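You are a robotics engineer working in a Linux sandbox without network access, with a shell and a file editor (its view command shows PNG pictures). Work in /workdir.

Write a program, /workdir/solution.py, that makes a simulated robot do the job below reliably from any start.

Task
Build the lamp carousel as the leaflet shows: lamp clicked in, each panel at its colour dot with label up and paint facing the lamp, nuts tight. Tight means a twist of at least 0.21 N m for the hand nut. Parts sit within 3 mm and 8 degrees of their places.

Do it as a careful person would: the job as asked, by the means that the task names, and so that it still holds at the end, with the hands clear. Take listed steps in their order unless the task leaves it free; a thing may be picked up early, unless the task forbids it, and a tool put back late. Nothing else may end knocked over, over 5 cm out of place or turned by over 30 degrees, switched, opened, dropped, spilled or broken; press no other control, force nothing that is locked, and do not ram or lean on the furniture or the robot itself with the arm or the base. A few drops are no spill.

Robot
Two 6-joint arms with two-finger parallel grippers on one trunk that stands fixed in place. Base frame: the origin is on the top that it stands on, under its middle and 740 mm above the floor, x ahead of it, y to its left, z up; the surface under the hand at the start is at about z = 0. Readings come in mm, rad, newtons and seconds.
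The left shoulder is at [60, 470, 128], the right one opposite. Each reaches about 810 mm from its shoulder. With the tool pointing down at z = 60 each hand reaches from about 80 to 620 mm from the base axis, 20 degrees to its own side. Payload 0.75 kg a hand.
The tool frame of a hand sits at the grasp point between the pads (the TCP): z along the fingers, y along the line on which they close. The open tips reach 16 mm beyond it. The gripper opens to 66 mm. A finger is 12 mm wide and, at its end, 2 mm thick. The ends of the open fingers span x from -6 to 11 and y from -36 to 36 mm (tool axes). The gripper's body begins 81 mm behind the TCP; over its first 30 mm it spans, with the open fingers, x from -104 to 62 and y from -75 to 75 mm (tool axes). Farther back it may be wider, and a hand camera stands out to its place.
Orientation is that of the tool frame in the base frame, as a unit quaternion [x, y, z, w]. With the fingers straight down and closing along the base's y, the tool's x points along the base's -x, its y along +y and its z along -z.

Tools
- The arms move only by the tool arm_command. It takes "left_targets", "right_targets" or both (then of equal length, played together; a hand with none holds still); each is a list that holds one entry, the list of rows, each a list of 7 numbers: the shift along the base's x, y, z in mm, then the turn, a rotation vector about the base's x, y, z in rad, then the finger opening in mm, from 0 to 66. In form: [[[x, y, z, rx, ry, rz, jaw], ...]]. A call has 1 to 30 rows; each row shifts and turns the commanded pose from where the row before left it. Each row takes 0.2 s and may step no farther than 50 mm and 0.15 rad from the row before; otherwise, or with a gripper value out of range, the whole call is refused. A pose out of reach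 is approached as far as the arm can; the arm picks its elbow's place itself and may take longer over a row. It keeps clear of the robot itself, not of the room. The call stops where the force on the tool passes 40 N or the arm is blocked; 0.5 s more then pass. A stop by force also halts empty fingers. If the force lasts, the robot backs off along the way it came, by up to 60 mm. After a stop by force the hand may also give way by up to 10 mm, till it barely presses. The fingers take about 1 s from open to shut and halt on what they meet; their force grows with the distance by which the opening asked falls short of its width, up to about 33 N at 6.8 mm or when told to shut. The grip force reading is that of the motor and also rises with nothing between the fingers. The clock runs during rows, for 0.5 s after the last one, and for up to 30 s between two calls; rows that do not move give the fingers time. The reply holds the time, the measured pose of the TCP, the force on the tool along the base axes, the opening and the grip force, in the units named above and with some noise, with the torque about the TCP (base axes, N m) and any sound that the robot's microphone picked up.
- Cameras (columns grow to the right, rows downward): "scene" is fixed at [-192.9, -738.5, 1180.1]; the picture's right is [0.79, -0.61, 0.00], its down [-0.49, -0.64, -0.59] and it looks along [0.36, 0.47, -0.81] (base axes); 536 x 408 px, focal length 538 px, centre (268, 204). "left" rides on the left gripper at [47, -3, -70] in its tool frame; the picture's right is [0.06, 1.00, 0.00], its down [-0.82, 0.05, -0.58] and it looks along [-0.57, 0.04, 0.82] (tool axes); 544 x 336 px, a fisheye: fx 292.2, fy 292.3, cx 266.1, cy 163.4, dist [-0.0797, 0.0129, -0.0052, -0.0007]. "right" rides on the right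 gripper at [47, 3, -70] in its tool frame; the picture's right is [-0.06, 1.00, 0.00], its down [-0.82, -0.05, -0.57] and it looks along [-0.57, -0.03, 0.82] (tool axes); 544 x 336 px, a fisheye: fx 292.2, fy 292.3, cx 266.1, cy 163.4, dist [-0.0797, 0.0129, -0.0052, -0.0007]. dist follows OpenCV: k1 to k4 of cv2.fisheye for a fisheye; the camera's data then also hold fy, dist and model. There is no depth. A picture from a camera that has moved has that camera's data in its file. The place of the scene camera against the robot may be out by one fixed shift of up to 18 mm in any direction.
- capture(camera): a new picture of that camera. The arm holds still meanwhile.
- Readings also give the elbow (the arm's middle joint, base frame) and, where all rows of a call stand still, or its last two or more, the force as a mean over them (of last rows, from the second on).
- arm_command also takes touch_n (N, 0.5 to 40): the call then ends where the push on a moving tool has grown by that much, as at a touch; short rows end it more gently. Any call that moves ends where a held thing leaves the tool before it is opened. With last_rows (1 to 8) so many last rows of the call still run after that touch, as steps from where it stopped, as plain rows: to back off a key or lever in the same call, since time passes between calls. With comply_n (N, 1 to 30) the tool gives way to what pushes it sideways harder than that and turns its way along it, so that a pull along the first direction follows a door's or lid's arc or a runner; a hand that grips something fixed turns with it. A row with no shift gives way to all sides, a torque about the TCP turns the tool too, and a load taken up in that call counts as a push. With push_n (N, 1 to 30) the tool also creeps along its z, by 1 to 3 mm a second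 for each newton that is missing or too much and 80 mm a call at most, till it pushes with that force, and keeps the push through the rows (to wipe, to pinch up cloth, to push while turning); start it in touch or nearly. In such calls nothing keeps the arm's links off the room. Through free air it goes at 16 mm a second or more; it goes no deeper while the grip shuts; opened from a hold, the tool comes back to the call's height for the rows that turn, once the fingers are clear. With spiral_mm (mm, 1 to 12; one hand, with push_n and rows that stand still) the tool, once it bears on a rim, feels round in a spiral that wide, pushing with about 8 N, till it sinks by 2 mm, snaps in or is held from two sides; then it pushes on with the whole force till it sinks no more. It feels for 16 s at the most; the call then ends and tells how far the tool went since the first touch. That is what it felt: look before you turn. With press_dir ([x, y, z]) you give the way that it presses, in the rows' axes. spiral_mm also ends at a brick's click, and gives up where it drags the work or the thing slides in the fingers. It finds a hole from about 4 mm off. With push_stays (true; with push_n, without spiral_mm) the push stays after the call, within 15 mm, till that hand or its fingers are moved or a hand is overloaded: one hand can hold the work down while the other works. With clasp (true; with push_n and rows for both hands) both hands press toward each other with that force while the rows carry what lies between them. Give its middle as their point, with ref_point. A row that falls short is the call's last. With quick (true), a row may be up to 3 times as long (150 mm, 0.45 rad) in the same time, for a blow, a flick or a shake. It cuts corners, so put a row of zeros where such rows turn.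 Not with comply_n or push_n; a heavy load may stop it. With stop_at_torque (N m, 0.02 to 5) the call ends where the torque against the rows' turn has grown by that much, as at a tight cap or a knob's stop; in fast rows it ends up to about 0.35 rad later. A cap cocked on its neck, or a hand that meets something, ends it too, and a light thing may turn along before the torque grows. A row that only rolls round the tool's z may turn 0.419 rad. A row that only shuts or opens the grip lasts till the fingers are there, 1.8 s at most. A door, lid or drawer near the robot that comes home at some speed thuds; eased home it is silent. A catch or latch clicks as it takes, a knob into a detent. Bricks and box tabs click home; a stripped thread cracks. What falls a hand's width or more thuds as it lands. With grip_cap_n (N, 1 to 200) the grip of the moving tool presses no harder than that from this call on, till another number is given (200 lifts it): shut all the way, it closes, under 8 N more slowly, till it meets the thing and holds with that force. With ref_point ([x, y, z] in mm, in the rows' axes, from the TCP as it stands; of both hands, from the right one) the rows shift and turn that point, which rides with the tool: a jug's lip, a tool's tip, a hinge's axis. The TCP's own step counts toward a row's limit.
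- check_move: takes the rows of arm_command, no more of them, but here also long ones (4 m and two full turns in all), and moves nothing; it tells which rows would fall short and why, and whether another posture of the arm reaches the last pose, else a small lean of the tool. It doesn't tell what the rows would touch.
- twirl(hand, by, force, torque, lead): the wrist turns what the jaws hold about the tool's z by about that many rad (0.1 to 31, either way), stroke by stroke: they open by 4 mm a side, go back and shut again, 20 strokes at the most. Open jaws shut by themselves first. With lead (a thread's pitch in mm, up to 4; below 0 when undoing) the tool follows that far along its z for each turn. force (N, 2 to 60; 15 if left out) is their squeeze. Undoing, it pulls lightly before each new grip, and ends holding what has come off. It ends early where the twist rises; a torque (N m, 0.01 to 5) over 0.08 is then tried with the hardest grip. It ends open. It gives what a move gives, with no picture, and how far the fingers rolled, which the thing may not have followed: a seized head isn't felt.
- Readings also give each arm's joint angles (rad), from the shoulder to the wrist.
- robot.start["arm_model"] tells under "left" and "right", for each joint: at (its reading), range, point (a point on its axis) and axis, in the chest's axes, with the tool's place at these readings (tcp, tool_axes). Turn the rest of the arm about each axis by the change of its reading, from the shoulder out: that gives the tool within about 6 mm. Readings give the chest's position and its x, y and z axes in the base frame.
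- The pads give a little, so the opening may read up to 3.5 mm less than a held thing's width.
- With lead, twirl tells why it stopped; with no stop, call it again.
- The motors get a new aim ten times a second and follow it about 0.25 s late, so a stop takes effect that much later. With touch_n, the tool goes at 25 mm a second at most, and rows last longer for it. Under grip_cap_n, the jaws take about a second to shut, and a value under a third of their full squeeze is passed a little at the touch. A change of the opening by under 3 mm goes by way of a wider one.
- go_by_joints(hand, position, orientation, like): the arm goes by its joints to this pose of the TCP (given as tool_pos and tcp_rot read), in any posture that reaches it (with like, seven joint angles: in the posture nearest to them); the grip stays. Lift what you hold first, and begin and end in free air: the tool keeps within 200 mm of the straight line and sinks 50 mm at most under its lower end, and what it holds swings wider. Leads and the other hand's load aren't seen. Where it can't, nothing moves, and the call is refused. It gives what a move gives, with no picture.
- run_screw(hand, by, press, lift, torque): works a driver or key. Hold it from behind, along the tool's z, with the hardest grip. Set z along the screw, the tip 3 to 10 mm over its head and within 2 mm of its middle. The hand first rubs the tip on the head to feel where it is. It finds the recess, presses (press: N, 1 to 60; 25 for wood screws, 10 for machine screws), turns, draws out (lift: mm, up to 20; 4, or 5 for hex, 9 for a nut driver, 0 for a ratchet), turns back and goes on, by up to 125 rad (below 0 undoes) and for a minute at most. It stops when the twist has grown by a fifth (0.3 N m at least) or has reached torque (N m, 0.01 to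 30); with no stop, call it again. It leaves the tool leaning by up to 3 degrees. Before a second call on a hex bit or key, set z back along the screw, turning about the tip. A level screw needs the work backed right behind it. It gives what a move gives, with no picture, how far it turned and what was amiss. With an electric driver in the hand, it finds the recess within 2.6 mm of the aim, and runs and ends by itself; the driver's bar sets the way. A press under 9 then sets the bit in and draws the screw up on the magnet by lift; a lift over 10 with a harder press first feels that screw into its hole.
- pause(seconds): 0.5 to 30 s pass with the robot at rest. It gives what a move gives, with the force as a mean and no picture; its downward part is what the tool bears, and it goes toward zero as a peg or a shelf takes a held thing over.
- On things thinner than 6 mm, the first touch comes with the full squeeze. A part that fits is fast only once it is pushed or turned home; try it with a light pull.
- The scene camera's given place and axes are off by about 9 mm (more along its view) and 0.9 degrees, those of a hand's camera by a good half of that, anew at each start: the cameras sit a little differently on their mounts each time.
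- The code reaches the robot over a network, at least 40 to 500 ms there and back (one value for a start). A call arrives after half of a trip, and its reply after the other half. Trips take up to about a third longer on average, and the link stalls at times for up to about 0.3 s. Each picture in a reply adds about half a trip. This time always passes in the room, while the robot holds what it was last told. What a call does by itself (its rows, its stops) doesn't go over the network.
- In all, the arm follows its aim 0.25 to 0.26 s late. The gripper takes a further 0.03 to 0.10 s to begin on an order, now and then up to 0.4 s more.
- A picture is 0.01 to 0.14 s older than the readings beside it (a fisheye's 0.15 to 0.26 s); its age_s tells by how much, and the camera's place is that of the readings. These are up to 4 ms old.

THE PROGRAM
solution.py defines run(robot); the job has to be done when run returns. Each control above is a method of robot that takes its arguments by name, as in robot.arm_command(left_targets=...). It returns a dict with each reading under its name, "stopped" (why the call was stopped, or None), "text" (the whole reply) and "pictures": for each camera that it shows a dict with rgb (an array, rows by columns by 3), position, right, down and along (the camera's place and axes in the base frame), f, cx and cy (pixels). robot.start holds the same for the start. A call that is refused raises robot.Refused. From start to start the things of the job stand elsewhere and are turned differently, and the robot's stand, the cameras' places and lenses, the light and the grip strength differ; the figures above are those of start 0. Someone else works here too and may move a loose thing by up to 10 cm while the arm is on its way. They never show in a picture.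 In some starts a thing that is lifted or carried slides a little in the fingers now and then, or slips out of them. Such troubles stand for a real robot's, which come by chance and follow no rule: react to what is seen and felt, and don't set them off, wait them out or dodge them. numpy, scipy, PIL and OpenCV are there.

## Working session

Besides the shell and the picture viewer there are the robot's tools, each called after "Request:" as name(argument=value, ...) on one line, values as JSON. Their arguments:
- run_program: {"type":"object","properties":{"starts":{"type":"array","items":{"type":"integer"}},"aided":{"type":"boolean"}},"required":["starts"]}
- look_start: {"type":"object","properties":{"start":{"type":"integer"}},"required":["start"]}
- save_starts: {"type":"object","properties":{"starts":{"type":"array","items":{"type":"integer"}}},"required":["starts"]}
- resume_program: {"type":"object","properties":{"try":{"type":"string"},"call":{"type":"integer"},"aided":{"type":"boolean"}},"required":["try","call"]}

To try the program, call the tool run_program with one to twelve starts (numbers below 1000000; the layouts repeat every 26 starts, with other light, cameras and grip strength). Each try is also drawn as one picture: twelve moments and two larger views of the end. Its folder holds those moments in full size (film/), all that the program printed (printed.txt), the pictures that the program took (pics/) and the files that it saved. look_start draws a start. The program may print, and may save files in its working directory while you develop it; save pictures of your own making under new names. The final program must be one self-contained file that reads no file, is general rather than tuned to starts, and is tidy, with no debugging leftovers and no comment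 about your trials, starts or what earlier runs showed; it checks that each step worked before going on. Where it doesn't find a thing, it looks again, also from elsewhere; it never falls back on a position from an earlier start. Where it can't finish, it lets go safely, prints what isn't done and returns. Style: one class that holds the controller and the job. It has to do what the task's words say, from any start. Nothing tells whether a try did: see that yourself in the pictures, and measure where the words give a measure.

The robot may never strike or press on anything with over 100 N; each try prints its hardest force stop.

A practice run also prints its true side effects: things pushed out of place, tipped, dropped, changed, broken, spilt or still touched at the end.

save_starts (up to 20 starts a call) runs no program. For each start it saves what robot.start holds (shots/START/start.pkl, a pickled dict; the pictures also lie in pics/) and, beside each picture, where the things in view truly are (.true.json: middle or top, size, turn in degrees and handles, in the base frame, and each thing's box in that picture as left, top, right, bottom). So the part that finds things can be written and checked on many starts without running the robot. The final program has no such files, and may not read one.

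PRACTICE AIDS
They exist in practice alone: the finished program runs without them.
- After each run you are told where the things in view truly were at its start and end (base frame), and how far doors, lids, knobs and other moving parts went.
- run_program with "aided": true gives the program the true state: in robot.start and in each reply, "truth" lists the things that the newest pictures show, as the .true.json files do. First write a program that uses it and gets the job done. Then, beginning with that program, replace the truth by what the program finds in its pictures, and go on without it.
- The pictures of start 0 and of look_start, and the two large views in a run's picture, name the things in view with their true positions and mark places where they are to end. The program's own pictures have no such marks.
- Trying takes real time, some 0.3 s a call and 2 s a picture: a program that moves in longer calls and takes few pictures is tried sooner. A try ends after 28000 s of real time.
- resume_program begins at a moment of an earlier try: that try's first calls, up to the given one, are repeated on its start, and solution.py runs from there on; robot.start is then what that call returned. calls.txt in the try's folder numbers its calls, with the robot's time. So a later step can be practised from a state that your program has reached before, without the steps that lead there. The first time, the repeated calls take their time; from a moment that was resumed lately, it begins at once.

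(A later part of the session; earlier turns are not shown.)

```bash
cd /workdir; cat src/e_hands.py
```

```text
    # ------------------------------------------------------------ choosing grips and views

    def other(self, arm):
        return self.right if arm is self.left else self.left

    def merit(self, arm, tools, rise, opening, solids):
        """How comfortable each tool pose is, also when drawn back or raised; below zero it is of no use."""
        flat = tools.reshape(-1, 4, 4)
        joints, margin = self.joints_for(arm, np.array([flat, flat @ shift(0, 0, -HOVER), shift(0, 0, rise) @ flat]))
        margin, room = margin.min(0), np.zeros(len(flat))
        room[(margin > 0) & (steepness(flat) > 0)] = 12
        for postures in joints:
            good = np.flatnonzero(room > 1.5)
            if len(good):
                room[good] = np.minimum(room[good], self.room(arm, postures[good], solids, opening))
        out = np.sqrt(np.clip(margin / 30, 0, 1)) * (abs(room) / 12) ** 0.7 * (1 - 0.03 * joints[0, :, 5] ** 2) * (1 - 0.1 * joints[0, :, 3] ** 2)
        for side, tool in self.misfits:
            out *= 1 - 0.8 * (side == arm.name) * np.exp(-(((flat - tool)[:, :3] * (2, 2, 2, 0.015)) ** 2).sum((1, 2)))
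        return np.where(room > 1.5, out, -1).reshape(tools.shape[:-2])

    def seat_merit(self, arm, thing, seat, options=None):
        """The merit of each of these grips, or of the usual ones, for each turn of a part that sits in a seat."""
        hold = HOLDS[thing.kind]
        options = hold.grips if options is None else options
        tools = self.frame(seat.parent) @ seat.local @ hold.turns[:, None] @ options @ shift(0, 0, -seat.slack)
        merit = self.merit(arm, tools, seat.gates[0] + 8, min(hold.opening, hold.width + 10), self.solids((thing, self.left, self.right)))
        return merit * np.exp(-(np.arccos(np.clip(-options[:, 2, 2], -1, 1)) / seat.lean) ** 2)

    def plan(self, thing, seat, stops=(), least=0.25):
        """The next move that brings a part to a seat, by way of one of the stops if need be."""
        hold = HOLDS[thing.kind]
        upright = hold.grips[:, 2, 2] ** 2 * np.where(hold.grips[:, 2, 0] > 0.01, 0.9, 1)

        def merits(place):
            return [self.seat_merit(arm, thing, place) for arm in self.arms.values()]

        def hop(start, end, place):
            moves = []
            for arm, here, there in zip(self.arms.values(), start, end):
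                merit = np.maximum(here.max(0), 0) * np.maximum(there.max(0), 0) * upright
                best = merit.argmax()
                moves.append(Record(merit=merit[best], arm=arm, hold=hold, grip=hold.turns[here[:, best].argmax()] @ hold.grips[best], seat=place))
            return max(moves, key=lambda move: move.merit)

        start, end = merits(seat_on(None, self.frame(thing), thing.seat.gates[0] + 10, slack=thing.seat.slack)), merits(seat)
        moves = [hop(start, end, seat)]
        for stop in stops if moves[0].merit < least else ():
            middle = merits(stop)
            moves.append(hop(start, middle, stop))
            moves[-1].merit = 0.6 * min(moves[-1].merit, hop(middle, end, seat).merit)
        return max(moves, key=lambda move: move.merit)

    def destination(self, move, seats):
        """The seat that a part in the hand can go to with the grip as it truly is, the first one for choice, or None."""
        thing, usual, grip = move.arm.held, HOLDS[move.arm.held.kind], inverse(move.arm.held.local)
        if length(apply(grip, PINCH) - apply(move.grip, PINCH)) < 7 and length(grip[2, :3] - move.grip[2, :3]) < 0.15:
            if move.seat:
                return move.seat
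            grip = move.grip
        if move.hold.width != usual.width or apply(grip, PINCH)[2] < apply(usual.grips[0], PINCH)[2] - 25:
            return None
        merits = [self.seat_merit(move.arm, thing, seat, grip[None]).max() * (0.4 if k else 1) for k, seat in enumerate(seats)]
        return seats[np.argmax(merits)] if max(merits) > 1e-3 else None

    def expected_news(self, arm, thing, camera, solids):
        """What a picture from this camera pose would tell about a thing."""
        edges, frame = self.visible_edges(thing, camera, solids), inverse(camera) @ self.frame(thing)
        edges = edges[in_view(arm.window, project(arm.window.lens, apply(frame, edges[:, :3])))]
        if len(edges) < 15:
            return np.zeros((6, 6))
        _, normals, slope = edge_geometry(arm.window, edges, frame)
        return edge_news(slope, normals, np.full(len(edges), 0.5), np.zeros(len(edges)))[0]

    def viewpoints(self, arm, point, solids, near=140, far=280):
        """Tool poses in free air from which the camera has a point in view, the nearest first."""
        yaw, lean, off, aside, distance = self.rng.uniform((-np.pi, -0.2, 0.25, -0.2, near), (np.pi, 1.1, 0.65, 0.2, far), (500, 5)).T
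        target = arm.camera.local[:3, 3] + distance[:, None] * unit(np.c_[-np.sin(off), aside, np.cos(off)])
        tools = pose(place=point) @ pointing(yaw, lean) @ pose(place=-target)
        joints, margin = self.joints_for(arm, tools)
        good = np.flatnonzero((margin > 8) & (abs(joints[:, 5]) < 2.2) & (abs(joints[:, 3]) < 1.6))
        good = good[self.room(arm, joints[good], solids, 66) > 24] if len(good) else good
        return tools[good[np.argsort(distance[good])]]

    def watch(self, arm, thing, anchor, room_for=()):
        """Takes a hand to where its camera tells most about the foot of a thing against another one."""
        frame, prior = self.frame(thing), self.doubt(thing, anchor) + np.diag(np.repeat([1, 0.01], 3) ** 2)
        tools = self.viewpoints(arm, frame[:3, 3], self.solids((arm,)) + list(room_for))
        tools = tools[np.unique((np.linspace(0, 1, 24, endpoint=False) ** 1.5 * len(tools)).astype(int))[:len(tools)]]
        hiding = [self.solids((arm, each), cameras=True) for each in (thing, anchor)]
        carry, costs = adjoint(self.relative(anchor, thing)), []
        for tool in tools:
            own, frames = (self.expected_news(arm, each, tool @ arm.camera.local, solids) for each, solids in zip((thing, anchor), hiding))
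            vague = np.diag(np.repeat([3, 0.02], 3) ** -2.0)
            noise = np.linalg.inv(own + 1e-4 * vague) + carry @ np.linalg.inv(frames + vague) @ carry.T
            left = prior - prior @ np.linalg.solve(prior + noise, prior)
            costs.append(np.diag(left) @ (1, 1, 0.3, 900, 900, 900 * (len(HOLDS[thing.kind].turns) < 24)))
        return any(self.visit(arm, tool) for tool in tools[np.argsort(costs)[:4]])

    def visit(self, arm, tool):
        """Takes a hand to a viewpoint and gets empty fingers out of the picture. Tells whether there was a way."""
        arrived = self.travel(arm, tool, optional=True)
        if arrived and arm.held is None and arm.jaw < 60:
            self.set_jaw(arm, 66)
        return arrived

    def park(self, arm):
        """Takes a hand back towards its own shoulder, high above the work."""
        side = np.sign(SHOULDER[arm.name][1])
        tool = shift(250, side * 370, 290) @ pointing(-side * 0.5, 0)
        if length(self.frame(arm)[:3, 3] - tool[:3, 3]) > 20:
            self.travel(arm, tool)

    # ------------------------------------------------------------ taking and putting

    def servo(self, arm, goal, point, look, near, turn_within):
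        """Moves and looks until a hand is near the pose that goal() gives, best of all at one point of its tool frame."""
        for step in range(5):
            tool = goal()
            miss = length((apply(tool, point) - apply(self.frame(arm), point)) * (1, 1, 0.4))
            if miss > 20 or step < 3 and length(to_twist(inverse(self.frame(arm)) @ tool)[3:]) > turn_within:
                self.travel(arm, tool)
            elif step and miss < near:
                return
            self.settle(arm, apply(tool, point), point, near / 2, 2)
            look()

    def locate(self, arm, thing):
        """Finds a thing in a new picture. It may have been shifted a little, or what it stands in may have."""
        shot = self.snap(arm)
        if thing.seat.slack or thing is self.other(arm).held:
            found = self.see(shot, thing, 0.45, tumbled(thing.kind, 4, 0.04))
        elif thing.parent is None:
            found = self.see(shot, thing, 0.5, SHIFTED + (thing.kind == "nut") * spread(0, 0, 0, 0, 0, 0.25))
        else:
            under, found = self.see(shot, thing.parent, 0.45, SHIFTED), self.see(shot, thing, 0.45)
            if not under and found is False:
                self.loosen(thing.parent, SHIFTED)
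                found = self.see(shot, thing, 0.6)
            found = found or under
        if not found:
            raise RuntimeError(f"the {thing.name} isn't where it was")

    def approach(self, thing, move):
        """Brings the open fingers round a thing, or as far round a fallen one as the table lets them."""
        arm, blocked = move.arm, thing.seat.slack > 0 and thing.parent is None
        arm.hold, arm.jaw = move.hold, float(move.hold.opening)
        self.servo(arm, lambda: self.frame(thing) @ move.grip @ shift(0, 0, -HOVER), PINCH, lambda: self.locate(arm, thing), 8, 1.5 * DEG)
        for back, within in ((22, 3), (thing.seat.slack + 1, 0.8)) if blocked else ((22, 3), (7, 2), (0, 0.8)):
            self.settle(arm, apply(self.frame(thing) @ move.grip, PINCH - back * Z), PINCH, within, 4)
        if blocked:
            self.slide(arm, apply(self.frame(thing) @ move.grip, PINCH) - apply(self.frame(arm), PINCH), PINCH, 4, False)

    def shut_on(self, arm, thing, force):
        self.set_jaw(arm, 0, force)
        if not self.feels(arm):
            raise RuntimeError(f"the fingers missed the {thing.name}")

    def take(self, thing, move):
        self.approach(thing, move)
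        self.shut_on(move.arm, thing, move.hold.force)
        self.grasped(move.arm, thing)
        self.settle(move.arm, apply(self.frame(move.arm), PINCH) + (thing.seat.gates[0] + 12) * Z, PINCH, 2, 2)
        self.check_load(move.arm, self.snap(move.arm))

    @staticmethod
    def feels(arm):
        return max(arm.hold.width - 5, 0.8) < arm.opening < arm.hold.width + 3

    def grasped(self, arm, thing):
        """The fingers have centred a part between them, and turned it to lie along their pads."""
        arm.held, self.unseen, thin = thing, 0, arm.hold.width < 5
        self.attach(thing, arm)
        pinch, across = apply(inverse(thing.local), PINCH), thing.local[1, :3]
        middle = pinch * (0, thin, 1) + 85 * unit(pinch * (1, 1, 0)) * (thing.kind == "ring")
        self.loosen(thing, self.play(arm, 0.6, 1.5, 0.012, 0.03) + (thing.kind == "nut") * spread(1, 1, 1, 0, 0, 0.1))
        axes = [Z] + [np.cross(Z, X if thin else unit(middle * (1, 1, 0)))] * (thin or thing.kind == "ring")
        slopes = np.array([np.r_[across, np.cross(middle, across)]] + [np.r_[0, 0, 0, np.cross(axis, across)] for axis in axes])
        miss = np.array([apply(thing.local, middle)[1]] + [axis @ across for axis in axes])
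        self.constrain(thing, arm, np.linalg.lstsq(slopes, -miss, rcond=None)[0], slopes, [0.25] + [0.003 if thin else 0.012] * len(axes))

    @staticmethod
    def play(arm, along, across, pitch, roll):
        """Doubt about a held part: shifts along and across the pads, and turns within them and against them."""
        about, loose = adjoint(inverse(arm.held.local) @ pose(place=PINCH)), 0.15 if arm.hold.width < 5 else 1
        return about @ spread(along, loose * across, along, loose * roll, pitch, loose * roll) @ about.T

    def check_load(self, arm, shot):
        """Finds the part that a hand holds in a picture; it may have slid or swung."""
        if not self.feels(arm):
            raise RuntimeError(f"the {arm.held.name} has slipped out")
        self.loosen(arm.held, self.play(arm, 0.15, 0.1, 0.002, 0.001))
        for least, slack in ((0.45, (3, 0.7, 0.05, 0.01)), (0.5, (4, 0.7, 0.25, 0.01)), (0.6, (4, 3, 0.1, 0.1))):
            found = self.see(shot, arm.held, least, self.play(arm, *slack))
            if found is not False:
                break
        self.unseen = 0 if found else self.unseen + (found is False)
        if self.unseen: self.note("UNSEEN", self.unseen, arm.held.name)
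        if self.unseen > 3:
            raise RuntimeError(f"the {arm.held.name} doesn't show in the hand")

    def look_over(self, arm, seat, lookers):
        """Finds a held part and what it is to go on in new pictures."""
        for looker in lookers:
            shot = self.snap(looker)
            if seat.parent is not None and self.see(shot, seat.parent, 0.45, SHIFTED) is False:
                raise RuntimeError(f"the {seat.parent.name} isn't where it was")
            if seat.parent is not None and arm.held.kind == "nut":
                self.see(shot, *self.named("ring"))
            self.check_load(arm, shot)

    def put(self, arm, seat):
        """Lets the part in a hand down into a seat while the other hand watches. Returns its pose there."""
        thing, helper = arm.held, self.other(arm)
        local = seat.local @ HOLDS[thing.kind].turns[self.seat_merit(arm, thing, seat, inverse(thing.local)[None]).argmax()]

        def goal(height):
            return self.frame(seat.parent) @ shift(0, 0, height) @ local @ inverse(thing.local)

        def aim(gate, views):
            for view in range(views):
                if view == 0 or np.linalg.eigvalsh(self.doubt(thing, seat.parent)[:2, :2])[-1] > 0.5 ** 2:
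                    self.watch(helper, thing, seat.parent, placed(goal(0), SWEEP if thing.kind == "nut" else hand_solids(arm.opening)))
                    self.look_over(arm, seat, [helper])
            self.servo(arm, lambda: goal(gate + 5), thing.local[:3, 3], lambda: self.look_over(arm, seat, (arm, helper)), 2.5, DEG)

        self.travel(arm, goal(seat.gates[0] + 13))
        self.look_over(arm, seat, [arm])
        if seat.parent is None:
            self.lower(arm, local, seat, 12, 0)
            return local
        for gate, end in zip(seat.gates, [height + 8 for height in seat.gates[1:]] + [0]):
            for attempt, feeler in enumerate(FEELERS):
                aim(gate, 2 if attempt == 0 else int(attempt % 3 == 2))
                aimed = local @ shift(*feeler, 0)
                self.settle(arm, apply(self.frame(seat.parent) @ aimed, (gate + 3) * Z), thing.local[:3, 3], 0.45)
                passed = self.lower(arm, aimed, seat, gate, end)
                if self.bites(arm) if thing.kind == "nut" else passed and (end or self.is_down(arm, aimed, seat)):
                    break
                self.loosen(thing, self.play(arm, 0.7, 0.2, 0.01, 0.003))
                self.slide(arm, (gate + 6 - self.height_over(thing, seat)) * Z, thing.local[:3, 3], free=False)
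            else:
                raise RuntimeError(f"the {thing.name} doesn't go in")
        return local

    def height_over(self, thing, seat):
        return (inverse(seat.local) @ self.relative(thing, seat.parent))[2, 3]

    def lower(self, arm, local, seat, gate, end):
        """Lets a part down past a gate, in steps so short that it only leans where it catches. Tells whether it got down."""
        thing = arm.held
        for height in [level for level in (gate - 3, gate - 8, gate - 17, gate - 45, gate - 85) if level > end + 2] + [end]:
            lever = 0.7 * (gate - height) * Z
            point = apply(thing.local, lever)
            for _ in range(2):
                self.slide(arm, apply(self.frame(seat.parent) @ local, lever + height * Z) - apply(self.frame(arm), point), point, 6, False)
                self.note("lower", height, to_twist(inverse(local) @ self.relative(thing, seat.parent)) * np.repeat([1, 1 / DEG], 3), self.reply[arm.name + "_contact_force"])
                if self.height_over(thing, seat) < height + (5 if height == gate - 3 else 3):
                    break
            else:
                return False
        return True

    def is_down(self, arm, local, seat):
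        """Looks whether a part has truly gone down, and not just slid up in the fingers, and helps it on."""
        for _ in range(3):
            self.loosen(arm.held, self.play(arm, 0.7, 0.2, 0.005, 0.003))
            self.look_over(arm, seat, (arm, self.other(arm)))
            self.note("down?", to_twist(inverse(local) @ self.relative(arm.held, seat.parent)) * np.repeat([1, 1 / DEG], 3))
            if self.height_over(arm.held, seat) < 3:
                return True
            if not self.lower(arm, local, seat, 0, 0):
                break
        return False

    def release(self, arm, seat, local):
        thing = arm.held
        self.set_jaw(arm, min(arm.hold.opening, arm.hold.width + 10))
        arm.held, thing.seat = None, seat
        self.assume(thing, seat.parent, local, (0.6, 0.6, 0.6, 0.01, 0.02, 0.015) if seat.parent else (2, 2, 0.02, 1e-4, 1e-4, 0.2 if thing.kind == "nut" else 0.03))
        self.slide(arm, -35 * self.frame(arm)[:3, 2], PINCH)

    # ------------------------------------------------------------ screwing

    def roll(self, arm, angle, down=0.0, lead=0.0):
        """Turns a hand about its own axis while it goes down and its joints' aims change by lead. Returns the wrist's twist."""
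        start, shares = chain(arm.name, solve_joints(arm.name, arm.command)[0] + lead)[-1], np.linspace(0, 1, 2 + int(abs(angle) / 0.144))[1:]
        self.send(arm, start @ shift(0, 0, down * shares) @ spin(2, angle * shares), free=False)
        self.note("roll", round(angle, 2), "T", self.reply[arm.name + "_torque"], "F", self.reply[arm.name + "_contact_force"], "w", arm.opening, "lag6", round(solve_joints(arm.name, arm.command)[0][5] - arm.joints[5], 3), "nut in tool", [apply(self.relative(each, arm), 11 * Z).round(1) for each in self.named("nut") if length(self.relative(each, arm)[:3, 3]) < 50])
        return -arm.command[:3, 2] @ self.reply[arm.name + "_torque"]

    def wrist_range(self, arm, limit):
        """The angles between which a hand that stands over the carousel can roll freely."""
        angles, now = np.linspace(-limit - 0.2, limit + 0.2, 25), np.clip(arm.joints[5], -limit, limit)
        room = self.room(arm, arm.joints + np.outer(angles - arm.joints[5], np.eye(6)[5]), self.solids((arm, arm.held, *self.family(self.base))))
        ends = angles[(room < 8) | (abs(angles) > limit + 0.1)]
        return max(ends[ends < now], default=now - 0.2) + 0.2, min(ends[ends > now], default=now + 0.2) - 0.2

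    def bites(self, arm):
        """Gives a nut that rests on its rod a first turn, and tries with a light pull whether the thread holds it."""
        arm.held.turned = min(2.6, self.wrist_range(arm, 2.75)[1] - arm.joints[5])
        self.roll(arm, arm.held.turned, 2.5)
        pressing, height = arm.command, self.frame(arm)[2, 3]
        self.slide(arm, 5 * Z, PINCH, free=False)
        self.note("PULL", round(self.frame(arm)[2, 3] - height, 1), self.reply[arm.name + "_contact_force"])
        if self.frame(arm)[2, 3] < height + 0.7:
            self.send(arm, [pressing @ shift(0, 0, -2.5)], free=False)
            return True
        self.roll(arm, -arm.held.turned)
        return False

    def regrip(self, arm, nut, wrist, force):
        """Lets go of a nut on its rod, turns the wrist back to an angle and grips the nut again."""
        self.set_jaw(arm, 38)
        self.roll(arm, wrist - arm.joints[5], 0, nut.eased)
        nut.eased = 0
        self.loosen(nut, spread(0, 0, 0.2, 0, 0, 0.15))
        self.locate(arm, nut)
        for _ in range(2):
            miss = apply(self.frame(nut), (11 + 7 * length(self.frame(arm)[:2, 2])) * Z) - apply(self.frame(arm), SPINDLE)
            if length(miss * (1, 1, 0.8)) > 1.8:
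                self.slide(arm, miss, SPINDLE)
        self.shut_on(arm, nut, force)

    def turn_nut(self, arm, nut, angle):
        """Turns a nut with the big joints at ease, so that they give way to any side. Returns the twist."""
        lead = (solve_joints(arm.name, arm.command)[0] - arm.joints - trailing(arm.name, arm.joints)[0]) * (1, 1, 1, 0, 0, 0)
        twist = self.roll(arm, angle, LEAD * angle * (nut.turned < RUN_DOWN), -lead)
        nut.eased += lead
        nut.turned += angle
        nut.local = nut.local @ spin(2, -angle)
        nut.local[2, 3] = THREAD_START - LEAD * min(nut.turned, RUN_DOWN)
        return twist

    def screw_down(self, nut, move):
        """Runs a nut down with a light grip, then turns it on in short steps with the hardest one until it is tight."""
        arm = move.arm
        self.park(self.other(arm))
        if length(self.relative(nut, arm)[:3, 3]) > 40:
            merit = self.seat_merit(arm, nut, seat_on(None, self.frame(nut), 2), move.grip[None])
            move.grip = HOLDS["nut"].turns[merit.argmax()] @ move.grip
            self.approach(nut, move)
        (low, high), nut.eased = self.wrist_range(arm, 2.15), 0
        if high - low < 1:
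            raise RuntimeError("the hand has no room to turn the nut")
        while nut.turned < RUN_DOWN - 0.5:
            angle = min(high - low, RUN_DOWN - 0.3 - nut.turned)
            self.regrip(arm, nut, np.clip(-angle / 2, low, high - angle), 20)
            self.idling.append(self.turn_nut(arm, nut, angle))
        friction = np.median(self.idling)
        for _ in range(6):
            self.regrip(arm, nut, np.clip(-1.2, low, high - 1), 200)
            twists = [0]
            while arm.joints[5] < high and max(twists) < 1.6 * TIGHT and sum(np.array(twists) > 0.6 * TIGHT) < 6:
                twists.append(self.turn_nut(arm, nut, 0.25 if len(twists) < 5 or max(twists) > 0.3 * TIGHT else 0.5) - friction)
            self.note("TWISTS", np.round(twists, 2), "friction", round(friction, 3), "grip", self.reply[arm.name + "_gripper_force"])
            if np.mean(np.sort(twists)[-2:]) > 1.1 * TIGHT:
                break
        self.set_jaw(arm, 38)
        self.slide(arm, -35 * self.frame(arm)[:3, 2], PINCH)
        if max(twists) < TIGHT:
            raise RuntimeError("the nut doesn't get tight")
        self.loosen(nut, spread(0, 0, 0.2, 0, 0, 0.2))
        self.locate(arm, nut)
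        self.real(nut)
```

```bash
cd /workdir; cat src/d_core.py
```

```text
class Builder:
    """Keeps track of the arms and the parts, moves the arms, and does the job."""

    def __init__(self, robot):
        self.robot, self.rng = robot, np.random.default_rng(0)
        self.cov, self.things, self.arms = np.zeros((0, 0)), [], {}
        self.walls, self.base, self.stand, self.move, self.reply = UNSEEN_WALLS, None, None, None, robot.start
        self.clicked, self.fell_at, self.unseen, self.idling, self.misfits, self.to_do = False, None, 0, [], [], list(STEPS)
        for side in SHOULDER:
            tool = self.tool_reading(robot.start, side)
            joints = solve_joints(side, tool)[0]
            arm = self.arms[side] = Record(
                kind="hand", name=side, index=self.new_states(ARM_SIGMA), errors=np.zeros(24), joints=joints, command=tool,
                in_step=False, lag=np.zeros(6), opening=robot.start[side + "_width"], jaw=66.0, held=None, hold=None, mat=MAT,
                mount=inverse(tool) @ self.camera_reading(robot.start["pictures"][side]))
            arm.camera = Record(kind="camera", parent=arm, local=arm.mount, index=self.new_states(MOUNT_SIGMA))
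        self.left, self.right = self.arms.values()

    # ------------------------------------------------------------ what is believed

    def new_states(self, sigma):
        count = len(self.cov)
        self.cov = np.pad(self.cov, (0, len(sigma)))
        self.cov[count:, count:] = np.diag(np.square(sigma))
        return slice(count, len(self.cov))

    def add(self, kind, local, sigma, parent=None, name=None):
        thing = Record(kind=kind, name=name or kind, parent=parent, local=local, index=self.new_states(sigma))
        self.things.append(thing)
        return thing

    def assume(self, thing, parent, local, sigma):
        """Forgets what was known of a thing's pose and gives it a new one."""
        thing.parent, thing.local = parent, local
        self.cov[thing.index] = self.cov[:, thing.index] = 0
        self.loosen(thing, spread(*sigma))

    def loosen(self, thing, doubt):
        self.cov[thing.index, thing.index] += doubt

    def attach(self, thing, parent):
        """Lets a thing ride with another one from now on."""
        frame, slopes = self.frame(thing), self.relative_slopes(thing, parent)
        thing.parent, thing.local = parent, inverse(self.frame(parent)) @ frame
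        self.cov[thing.index] = slopes @ self.cov
        self.cov[:, thing.index] = self.cov @ slopes.T

    def frame(self, thing):
        if thing is None:
            return np.eye(4)
        if thing.kind == "hand":
            return chain(thing.name, thing.joints, thing.errors)[-1]
        return self.frame(thing.parent) @ thing.local

    def relative(self, thing, other):
        return inverse(self.frame(other)) @ self.frame(thing)

    def slopes(self, thing):
        """How each error in the filter twists a thing, in the robot's base frame."""
        if thing is None:
            return np.zeros((6, len(self.cov)))
        if thing.kind == "hand":
            frames, out = chain(thing.name, thing.joints, thing.errors), self.slopes(None)
            out[:, thing.index] = np.hstack([adjoint(frames[0]), joint_twists(frames), adjoint(frames[2])[:, :3],
                                             adjoint(frames[3])[:, :3], adjoint(frames[7])])
            return out
        out = self.slopes(thing.parent)
        out[:, thing.index] += adjoint(self.frame(thing))
        return out

    def relative_slopes(self, thing, other):
        return adjoint(inverse(self.frame(thing))) @ (self.slopes(thing) - self.slopes(other))

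    def doubt(self, thing, other):
        """The covariance of a thing's pose against another's, in the thing's axes."""
        slopes = self.relative_slopes(thing, other)
        out = slopes @ self.cov @ slopes.T
        return (out + out.T) / 2 + np.diag(np.repeat([0.1, 0.001], 3) ** 2)

    def correct(self, thing, other, twist, news):
        """Takes in a finding, with information news, that has moved a thing by this twist against another."""
        prior, goal = self.doubt(thing, other), self.relative(thing, other) @ from_twist(twist)
        gain = np.linalg.solve(prior, self.relative_slopes(thing, other) @ self.cov).T
        for share in (1, 0.7):
            change = gain @ to_twist(inverse(self.relative(thing, other)) @ goal) * share
            for arm in self.arms.values():
                arm.errors = arm.errors + change[arm.index]
            for each in self.things + [self.left.camera, self.right.camera]:
                each.local = each.local @ from_twist(change[each.index])
            if length(twist[3:]) < 0.01:
                break
        self.cov -= gain @ (prior - np.linalg.inv(np.linalg.inv(prior) + news)) @ gain.T
        self.cov = (self.cov + self.cov.T) / 2

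    def constrain(self, thing, other, twist, slopes, sigma):
        """Takes in that these measures of a thing's twist against another should come out as those of the twist given."""
        weighted = np.atleast_2d(slopes) / np.reshape(sigma, (-1, 1))
        news = weighted.T @ weighted
        self.correct(thing, other, np.linalg.solve(np.linalg.inv(self.doubt(thing, other)) + news, news @ twist), news)

    def solids(self, skip=(), cameras=False):
        """Everything that takes up room, in the base frame; for cameras, everything that hides something."""
        out = [] if cameras else ROBOT_SOLIDS + self.walls
        for thing in self.things:
            if not any(thing is each for each in skip):
                out += placed(self.frame(thing), SOLIDS[thing.kind])
        for arm in self.arms.values():
            if not any(arm is each for each in skip):
                frames = chain(arm.name, arm.joints, arm.errors)
                out += placed(frames[7], hand_solids(arm.opening) + finger_solids(arm.opening)) + placed(frames[3], [drum(48, -40, 340)])
        return out

    # ------------------------------------------------------------ seeing

    @staticmethod
    def camera_reading(picture):
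        axes = np.array([picture["right"], picture["down"], picture["along"]]).T
        return pose(Rotation.from_matrix(axes).as_matrix(), picture["position"])

    def snap(self, arm):
        """A picture from a hand's camera, with the fingers masked."""
        picture = self.robot.capture(camera=arm.name)["pictures"][arm.name]
        arm.joints = solve_joints(arm.name, self.camera_reading(picture) @ inverse(arm.mount))[0]
        return self.prepare(arm, picture)

    def prepare(self, arm, picture):
        arm.mat = mat_colour(picture["rgb"], arm.mat)
        shot = develop(picture, arm.mat)
        shot.arm, shot.joints = arm, [each.joints for each in self.arms.values()]
        if arm.held is None and arm.opening > 15:
            self.see(shot, arm, 0.6)
        shot.free &= ~self.finger_mask(shot, arm.opening)
        if arm.opening > 60:
            arm.window = Record(lens=picture, free=shot.free)
        return shot

    def finger_mask(self, shot, opening):
        mask, back = np.zeros(shot.free.shape, np.uint8), inverse(shot.arm.camera.local)
        for side in (-1, 1):
            corners = np.array([(-28, 7.2, -55), (-11.3, 2.5, -9.5), (-2, 0, 16), (7.8, 0, 16), (7.8, 1.9, 16), (13.4, 14.1, -12), (17.5, 23.3, -33)])
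            outline = project(shot.lens, apply(back, (corners + opening / 2 * Y) * (1, side, 1)))
            border = shot.lens["cx"] + side * 400
            cv2.fillPoly(mask, [np.round(np.vstack([outline, (border, outline[-1, 1] - 28), (border, 500)])).astype(np.int32)], 1)
        return cv2.dilate(mask, np.ones((9, 9), np.uint8)) > 0

    def visible_edges(self, thing, camera, others):
        """The edges of a thing that a camera at this pose would have in its line of sight."""
        frame = self.frame(thing)
        eye = apply(inverse(frame), camera[:3, 3])
        edges = EDGES[thing.kind](eye)
        own = hidden(eye, edges[:, :3], SOLIDS[thing.kind], -2.2)
        return edges[~(own | hidden(camera[:3, 3], apply(frame, edges[:, :3]), others, 0.8))]

    def match(self, shot, thing, slack=0):
        """The best match of a thing's edges in a picture, or None if too little of it is in view."""
        camera = shot.arm.camera
        frame, prior = self.relative(thing, camera), self.doubt(thing, camera) + slack
        if thing.kind == "hand":
            edges = finger_edges(thing.opening)
        else:
            edges = self.visible_edges(thing, self.frame(camera), self.solids((thing, shot.arm), cameras=True))
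        edges = edges[in_view(shot, project(shot.lens, apply(frame, edges[:, :3])))]
        if len(edges) < 12:
            return None
        tries = [fine_match(shot, edges, frame, prior, twist, (3, 2, 2)) for twist in rough_matches(shot, edges, frame, prior, self.rng)]
        best = max(tries, key=lambda found: found.score)
        best.edges = edges
        return best

    def see(self, shot, thing, least=0.5, slack=None):
        """Corrects the filter by a thing in a picture, allowing for the slack if it fits much better so.

        Tells whether it was found, or None if too little of it is in view.
        """
        found = self.match(shot, thing)
        if found is None:
            return None
        if slack is not None and (found.share < 0.7 or found.surprise > 14):
            wider = self.match(shot, thing, slack)
            if wider.share > least + 0.05 and wider.surprise < 16 and wider.score > found.score + 7:
                self.loosen(thing, slack)
                found = wider
        if found.share < least or found.surprise > 30:
            return False if len(found.edges) > 25 else None
        self.correct(thing, shot.arm.camera, found.twist, found.news)
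        return True

    # ------------------------------------------------------------ moving

    @staticmethod
    def tool_reading(reply, side):
        return pose(Rotation.from_quat(reply[side + "_tcp_rot"]).as_matrix(), reply[side + "_tool_pos"])

    def read(self, reply):
        self.reply = reply
        self.clicked |= any(sound in str(reply.get("heard")) for sound in ("snap", "click"))
        for arm in self.arms.values():
            arm.opening = reply[arm.name + "_width"]
            self.set_joints(arm, solve_joints(arm.name, self.tool_reading(reply, arm.name))[0])

    def set_joints(self, arm, joints):
        """The farther an arm has moved, the less is known of its remaining error."""
        travel, arm.joints = length((joints - arm.joints) * (1.5, 1.5, 1, 1, 1, 0.4)), joints
        if travel > 0.004:
            keep, drift = np.exp(-0.02 - travel / 0.6), slice(arm.index.start + DRIFT.start, arm.index.stop)
            arm.errors[DRIFT] *= keep
            self.cov[drift] *= keep
            self.cov[:, drift] *= keep
            self.cov[drift, drift] += np.diag(ARM_SIGMA[DRIFT] ** 2) * (1 - keep ** 2)

    def send(self, arm, commands, free=True, **options):
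        """Commands a hand through these poses. In free air the outcome teaches how the joints lag."""
        rows = []
        for command in commands:
            last = rows[-1] if rows else arm.command
            twist = to_twist(inverse(last) @ within_reach(arm.name, command))
            count = 1 + int(max(length(twist[:3]) / 48, length(twist[3:]) / 0.145))
            rows += [last @ from_twist(twist * (k + 1) / count) for k in range(count)]
        for first in range(0, len(rows), 30):
            path, steps = [arm.command], []
            for row in rows[first:first + 30]:
                # The robot adds up rounded steps, so the same is done here.
                way = (row - path[-1])[:3, 3].round(1)
                turn = Rotation.from_matrix(row[:3, :3] @ path[-1][:3, :3].T).as_rotvec(degrees=True).round(2) * DEG
                path.append(pose(Rotation.from_rotvec(turn).as_matrix() @ path[-1][:3, :3], path[-1][:3, 3] + way))
                steps.append([*way.tolist(), *turn.tolist(), arm.jaw])
            before, arm.command = arm.joints, path[-1]
            self.read(self.robot.arm_command(**{arm.name + "_targets": [steps]}, **options))
            if self.reply["stopped"] or any("out of reach" in key for key in self.reply):
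                self.lose_commands()
                if arm.held and "left the tool" in str(self.reply["stopped"]):
                    self.lose(arm)
                raise RuntimeError(f"the {arm.name} arm stopped: {self.reply['stopped'] or 'out of reach'}")
            self.learn_lag(arm, before, solve_joints(arm.name, np.array(path))[0], np.array(steps)[:, 3:6].any(), free)

    def learn_lag(self, arm, joints, aims, turned, free):
        """Each joint trails its aim by its sag and its friction; what that doesn't explain is kept for the next short move."""
        sag, friction = trailing(arm.name, aims)
        arm.lag = arm.lag * (0 if turned else 0.83)
        for rest, width in zip(aims[1:] - sag[1:] - arm.lag, friction[1:]):
            joints = np.clip(joints, rest - width, rest + width)
        arm.lag += 0.6 * free * (joints - arm.joints)

    def lose_commands(self):
        """After a stop the robot's commands are the poses that it measured then, which are only roughly known."""
        for arm in self.arms.values():
            arm.command, arm.in_step = chain(arm.name, arm.joints + 0.5 * trailing(arm.name, arm.joints)[0])[-1], False

    def regain_command(self, arm):
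        """Gives the robot its command as a whole pose, so that it is known again. The hand has to be in free air."""
        try:
            self.read(self.robot.go_by_joints(hand=arm.name, position=arm.command[:3, 3].tolist(),
                                              orientation=Rotation.from_matrix(arm.command[:3, :3]).as_quat().tolist()))
        except self.robot.Refused:
            return
        arm.in_step = not self.reply["stopped"]

    def slide(self, arm, way, point=(0, 0, 0), pace=12.0, free=True):
        """Shifts a point of the tool frame along a straight line."""
        count = max(2, int(np.ceil(length(way) / pace)))
        self.trace(arm, np.outer(np.arange(1, count + 1) / count, way), point, free)

    def trace(self, arm, offsets, point, free):
        """Leads a point of the tool frame through these offsets, without turning, making up for the joints' friction."""
        command, joints, commands = arm.command, arm.joints, []
        for target in apply(self.frame(arm), point) + offsets:
            frames = chain(arm.name, joints, arm.errors)
            place, twists = apply(frames[-1], point), joint_twists(frames)
            effect = twists[:3] + np.cross(twists[3:].T, place).T
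            step, (sag, friction) = target - place, trailing(arm.name, joints)
            for _ in range(2):
                command = pose(place=step) @ command
                aims = solve_joints(arm.name, pose(place=np.vstack([np.zeros(3), 0.01 * np.eye(3)])) @ command)[0]
                rest, slope = aims[0] - sag - 0.83 * arm.lag - joints, (aims[1:] - aims[0]).T / 0.01
                step = np.zeros(3)
                for _ in range(60):
                    lead = rest + slope @ step
                    change = lead - np.clip(lead, -friction, friction)
                    miss = target - place - effect @ change
                    if miss @ miss < 0.1 ** 2:
                        break
                    step = np.clip(step + 0.7 * miss, -20, 20)
            command, joints = pose(place=step) @ command, joints + change
            commands.append(command)
        self.send(arm, commands + [command], free)

    def push(self, arm, way, pace=3.0):
        """Shifts only the command, so that the arm presses with about a newton for each mm that it can't follow."""
        count = max(1, int(np.ceil(length(way) / pace)))
        self.send(arm, [pose(place=way * (k + 1) / count) @ arm.command for k in range(count)], free=False)

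    def settle(self, arm, goal, point=(0, 0, 0), within=0.5, tries=5):
        """Brings a point of the tool frame to a place. The height counts less."""
        for _ in range(tries):
            miss = goal - apply(self.frame(arm), point)
            if length(miss * (1, 1, 0.3)) < within:
                break
            self.slide(arm, miss, point)

    def set_jaw(self, arm, jaw, force=200):
        arm.jaw = float(np.clip(jaw, 0, 66))
        self.send(arm, [arm.command], free=False, grip_cap_n=force)

    def joints_for(self, arm, tools):
        """The joint readings at which the hand truly has these poses, and how far from its limits the arm is then."""
        guess = tools
        for _ in range(3):
            joints = solve_joints(arm.name, guess)[0]
            guess = tools @ inverse(chain(arm.name, joints, arm.errors)[-1]) @ chain(arm.name, joints)[-1]
        joints, stretch = solve_joints(arm.name, guess)
        return joints, np.minimum(stretch - 4, 100 * np.minimum(joints - JOINT_LOW, JOINT_HIGH - joints).min(-1))

    def room(self, arm, joints, solids, opening=None, load=None):
        """The least gap between a hand, with its forearm and the balls that it carries, and the solids."""
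        opening = max(arm.jaw, arm.opening * bool(arm.held)) if opening is None else opening
        own = np.vstack([finger_balls(opening), balls(hand_solids(opening))] + ([] if load is None else [load]))
        frames = chain(arm.name, joints, arm.errors)
        centres = np.concatenate([apply(frames[7], own[:, :3]), apply(frames[3], np.outer((150, 200, 250, 300), Z))], -2)
        return clearance(centres, np.r_[own[:, 3], [45] * 4], solids)

    def travel(self, arm, tool, optional=False):
        """Takes a hand to a pose through free air, around whatever is in the way. Tells whether there was a way."""
        if not arm.in_step and self.room(arm, arm.joints, self.solids((arm, arm.held))) > 15:
            self.regain_command(arm)
        goal, margin = self.joints_for(arm, tool)
        path = self.route(arm, arm.joints, goal) if margin > -3 else None
        if path is None:
            if optional:
                return False
            self.misfits.append((arm.name, tool))
            raise RuntimeError(f"the {arm.name} arm has no free way")
        steps = []
        for a, b in zip(path, path[1:]):
            fine = np.linspace(a, b, 60)
            tools = chain(arm.name, fine)[-1]
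            turns = Rotation.from_matrix(tools[1:, :3, :3] @ np.swapaxes(tools[:-1, :3, :3], 1, 2)).magnitude()
            effort = np.r_[0, np.cumsum(np.maximum(length(np.diff(tools[:, :3, 3], axis=0)) / 30, turns / 0.1))] + np.arange(60) * 1e-6
            count = int(effort[-1]) + 3
            done = np.cumsum(np.minimum(1, (np.minimum(np.arange(count), np.arange(count)[::-1]) + 1) / 2.5))
            leg = np.interp(done / done[-1] * effort[-1], effort, np.linspace(0, 1, 60))[:, None] * (b - a) + a
            sag, friction = trailing(arm.name, leg)
            steps.append(leg + sag + friction * np.clip((b - a) / 0.004, -1, 1))
        self.send(arm, chain(arm.name, np.vstack(steps + [steps[-1][-1:]]))[-1])
        return True

    def route(self, arm, start, goal):
        """A chain of free straight legs in joint space, found by growing a tree of legs from each end."""
        solids = self.solids((arm, arm.held))
        load = balls(placed(arm.held.local, SOLIDS[arm.held.kind])) if arm.held else None
        ends, weights = np.array([start, goal]), np.array([550, 500, 400, 250, 250, 90])
        end_tools, end_room = chain(arm.name, ends, arm.errors)[-1], self.room(arm, ends, solids, load=load)

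        def free_share(a, b):
            """How much of a leg keeps the margin, which is narrower near the ends."""
            shares = np.linspace(0, 1, int(length((a - b) * weights) / 9) + 3)[1:]
            for part in np.array_split(shares, 1 + len(shares) // 16):
                joints = a + part[:, None] * (b - a)
                tools = chain(arm.name, joints, arm.errors)[-1]
                away = length((tools[:, None, :3, 3] - end_tools[:, :3, 3]) * (1, 1, 0.15))
                need = np.minimum(margin, (end_room - 1.5 + margin / 130 * away).min(1))
                clear = (self.room(arm, joints, solids, load=load) > need) & (steepness(tools) > -0.1)
                if not clear.all():
                    return max(part[clear.argmin()] - 2 * shares[0], 0)
            return 1

        def grow(tree, target):
            path = min(tree, key=lambda each: length((each[-1] - target) * weights))
            share = free_share(path[-1], target)
            if share > 0:
                path = path + [path[-1] + share * (target - path[-1])]
                tree.append(path)
            return path, share

        def shortened(path):
            for k in range(len(path) - 2, 0, -1):
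                if free_share(path[k - 1], path[k + 1]) == 1:
                    del path[k]
            return path

        for margin, count in ((22, 80), (12, 160), (6, 400)):
            if free_share(start, goal) == 1:
                return ends
            trees = [[start]], [[goal]]
            for k, target in enumerate(self.waypoints(arm, ends, count)):
                path = grow(trees[k % 2], target)[0]
                rest, share = grow(trees[1 - k % 2], path[-1])
                if share == 1:
                    path = shortened(shortened(path + rest[-2::-1]))
                    return path[::-1] if k % 2 else path
        return None

    def waypoints(self, arm, ends, count):
        """Postures to try on the way: above and behind each of the two ends in turn, then random ones."""
        lifts = [shift(0, 0, up) @ chain(arm.name, ends)[-1] @ shift(0, 0, -back) for up, back in ((30, 0), (70, 0), (120, 0), (0, 60), (170, 0))]
        share, size = np.clip(self.rng.uniform(-0.7, 1.7, (count, 1)), 0, 1), self.rng.uniform(0.2, 1, (count, 1))
        tools = chain(arm.name, ends[0] + share * (ends[1] - ends[0]))[-1]
        inward = unit((SHOULDER[arm.name] - tools[:, :3, 3]) * (1, 1, 0))
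        offsets = size * (self.rng.normal(size=(count, 3)) * 70 + 190 * Z + inward * self.rng.uniform(-40, 200, (count, 1)))
        joints = solve_joints(arm.name, np.vstack([*lifts, pose(place=offsets) @ tools]))[0]
        joints[-count:] += size * self.rng.normal(size=(count, 6)) * (0, 0, 0, 0.2, 0.25, 0.3)
        return np.clip(joints, np.maximum(JOINT_LOW, (-9, -9, 0.55, -9, -9, -9)), JOINT_HIGH)
```

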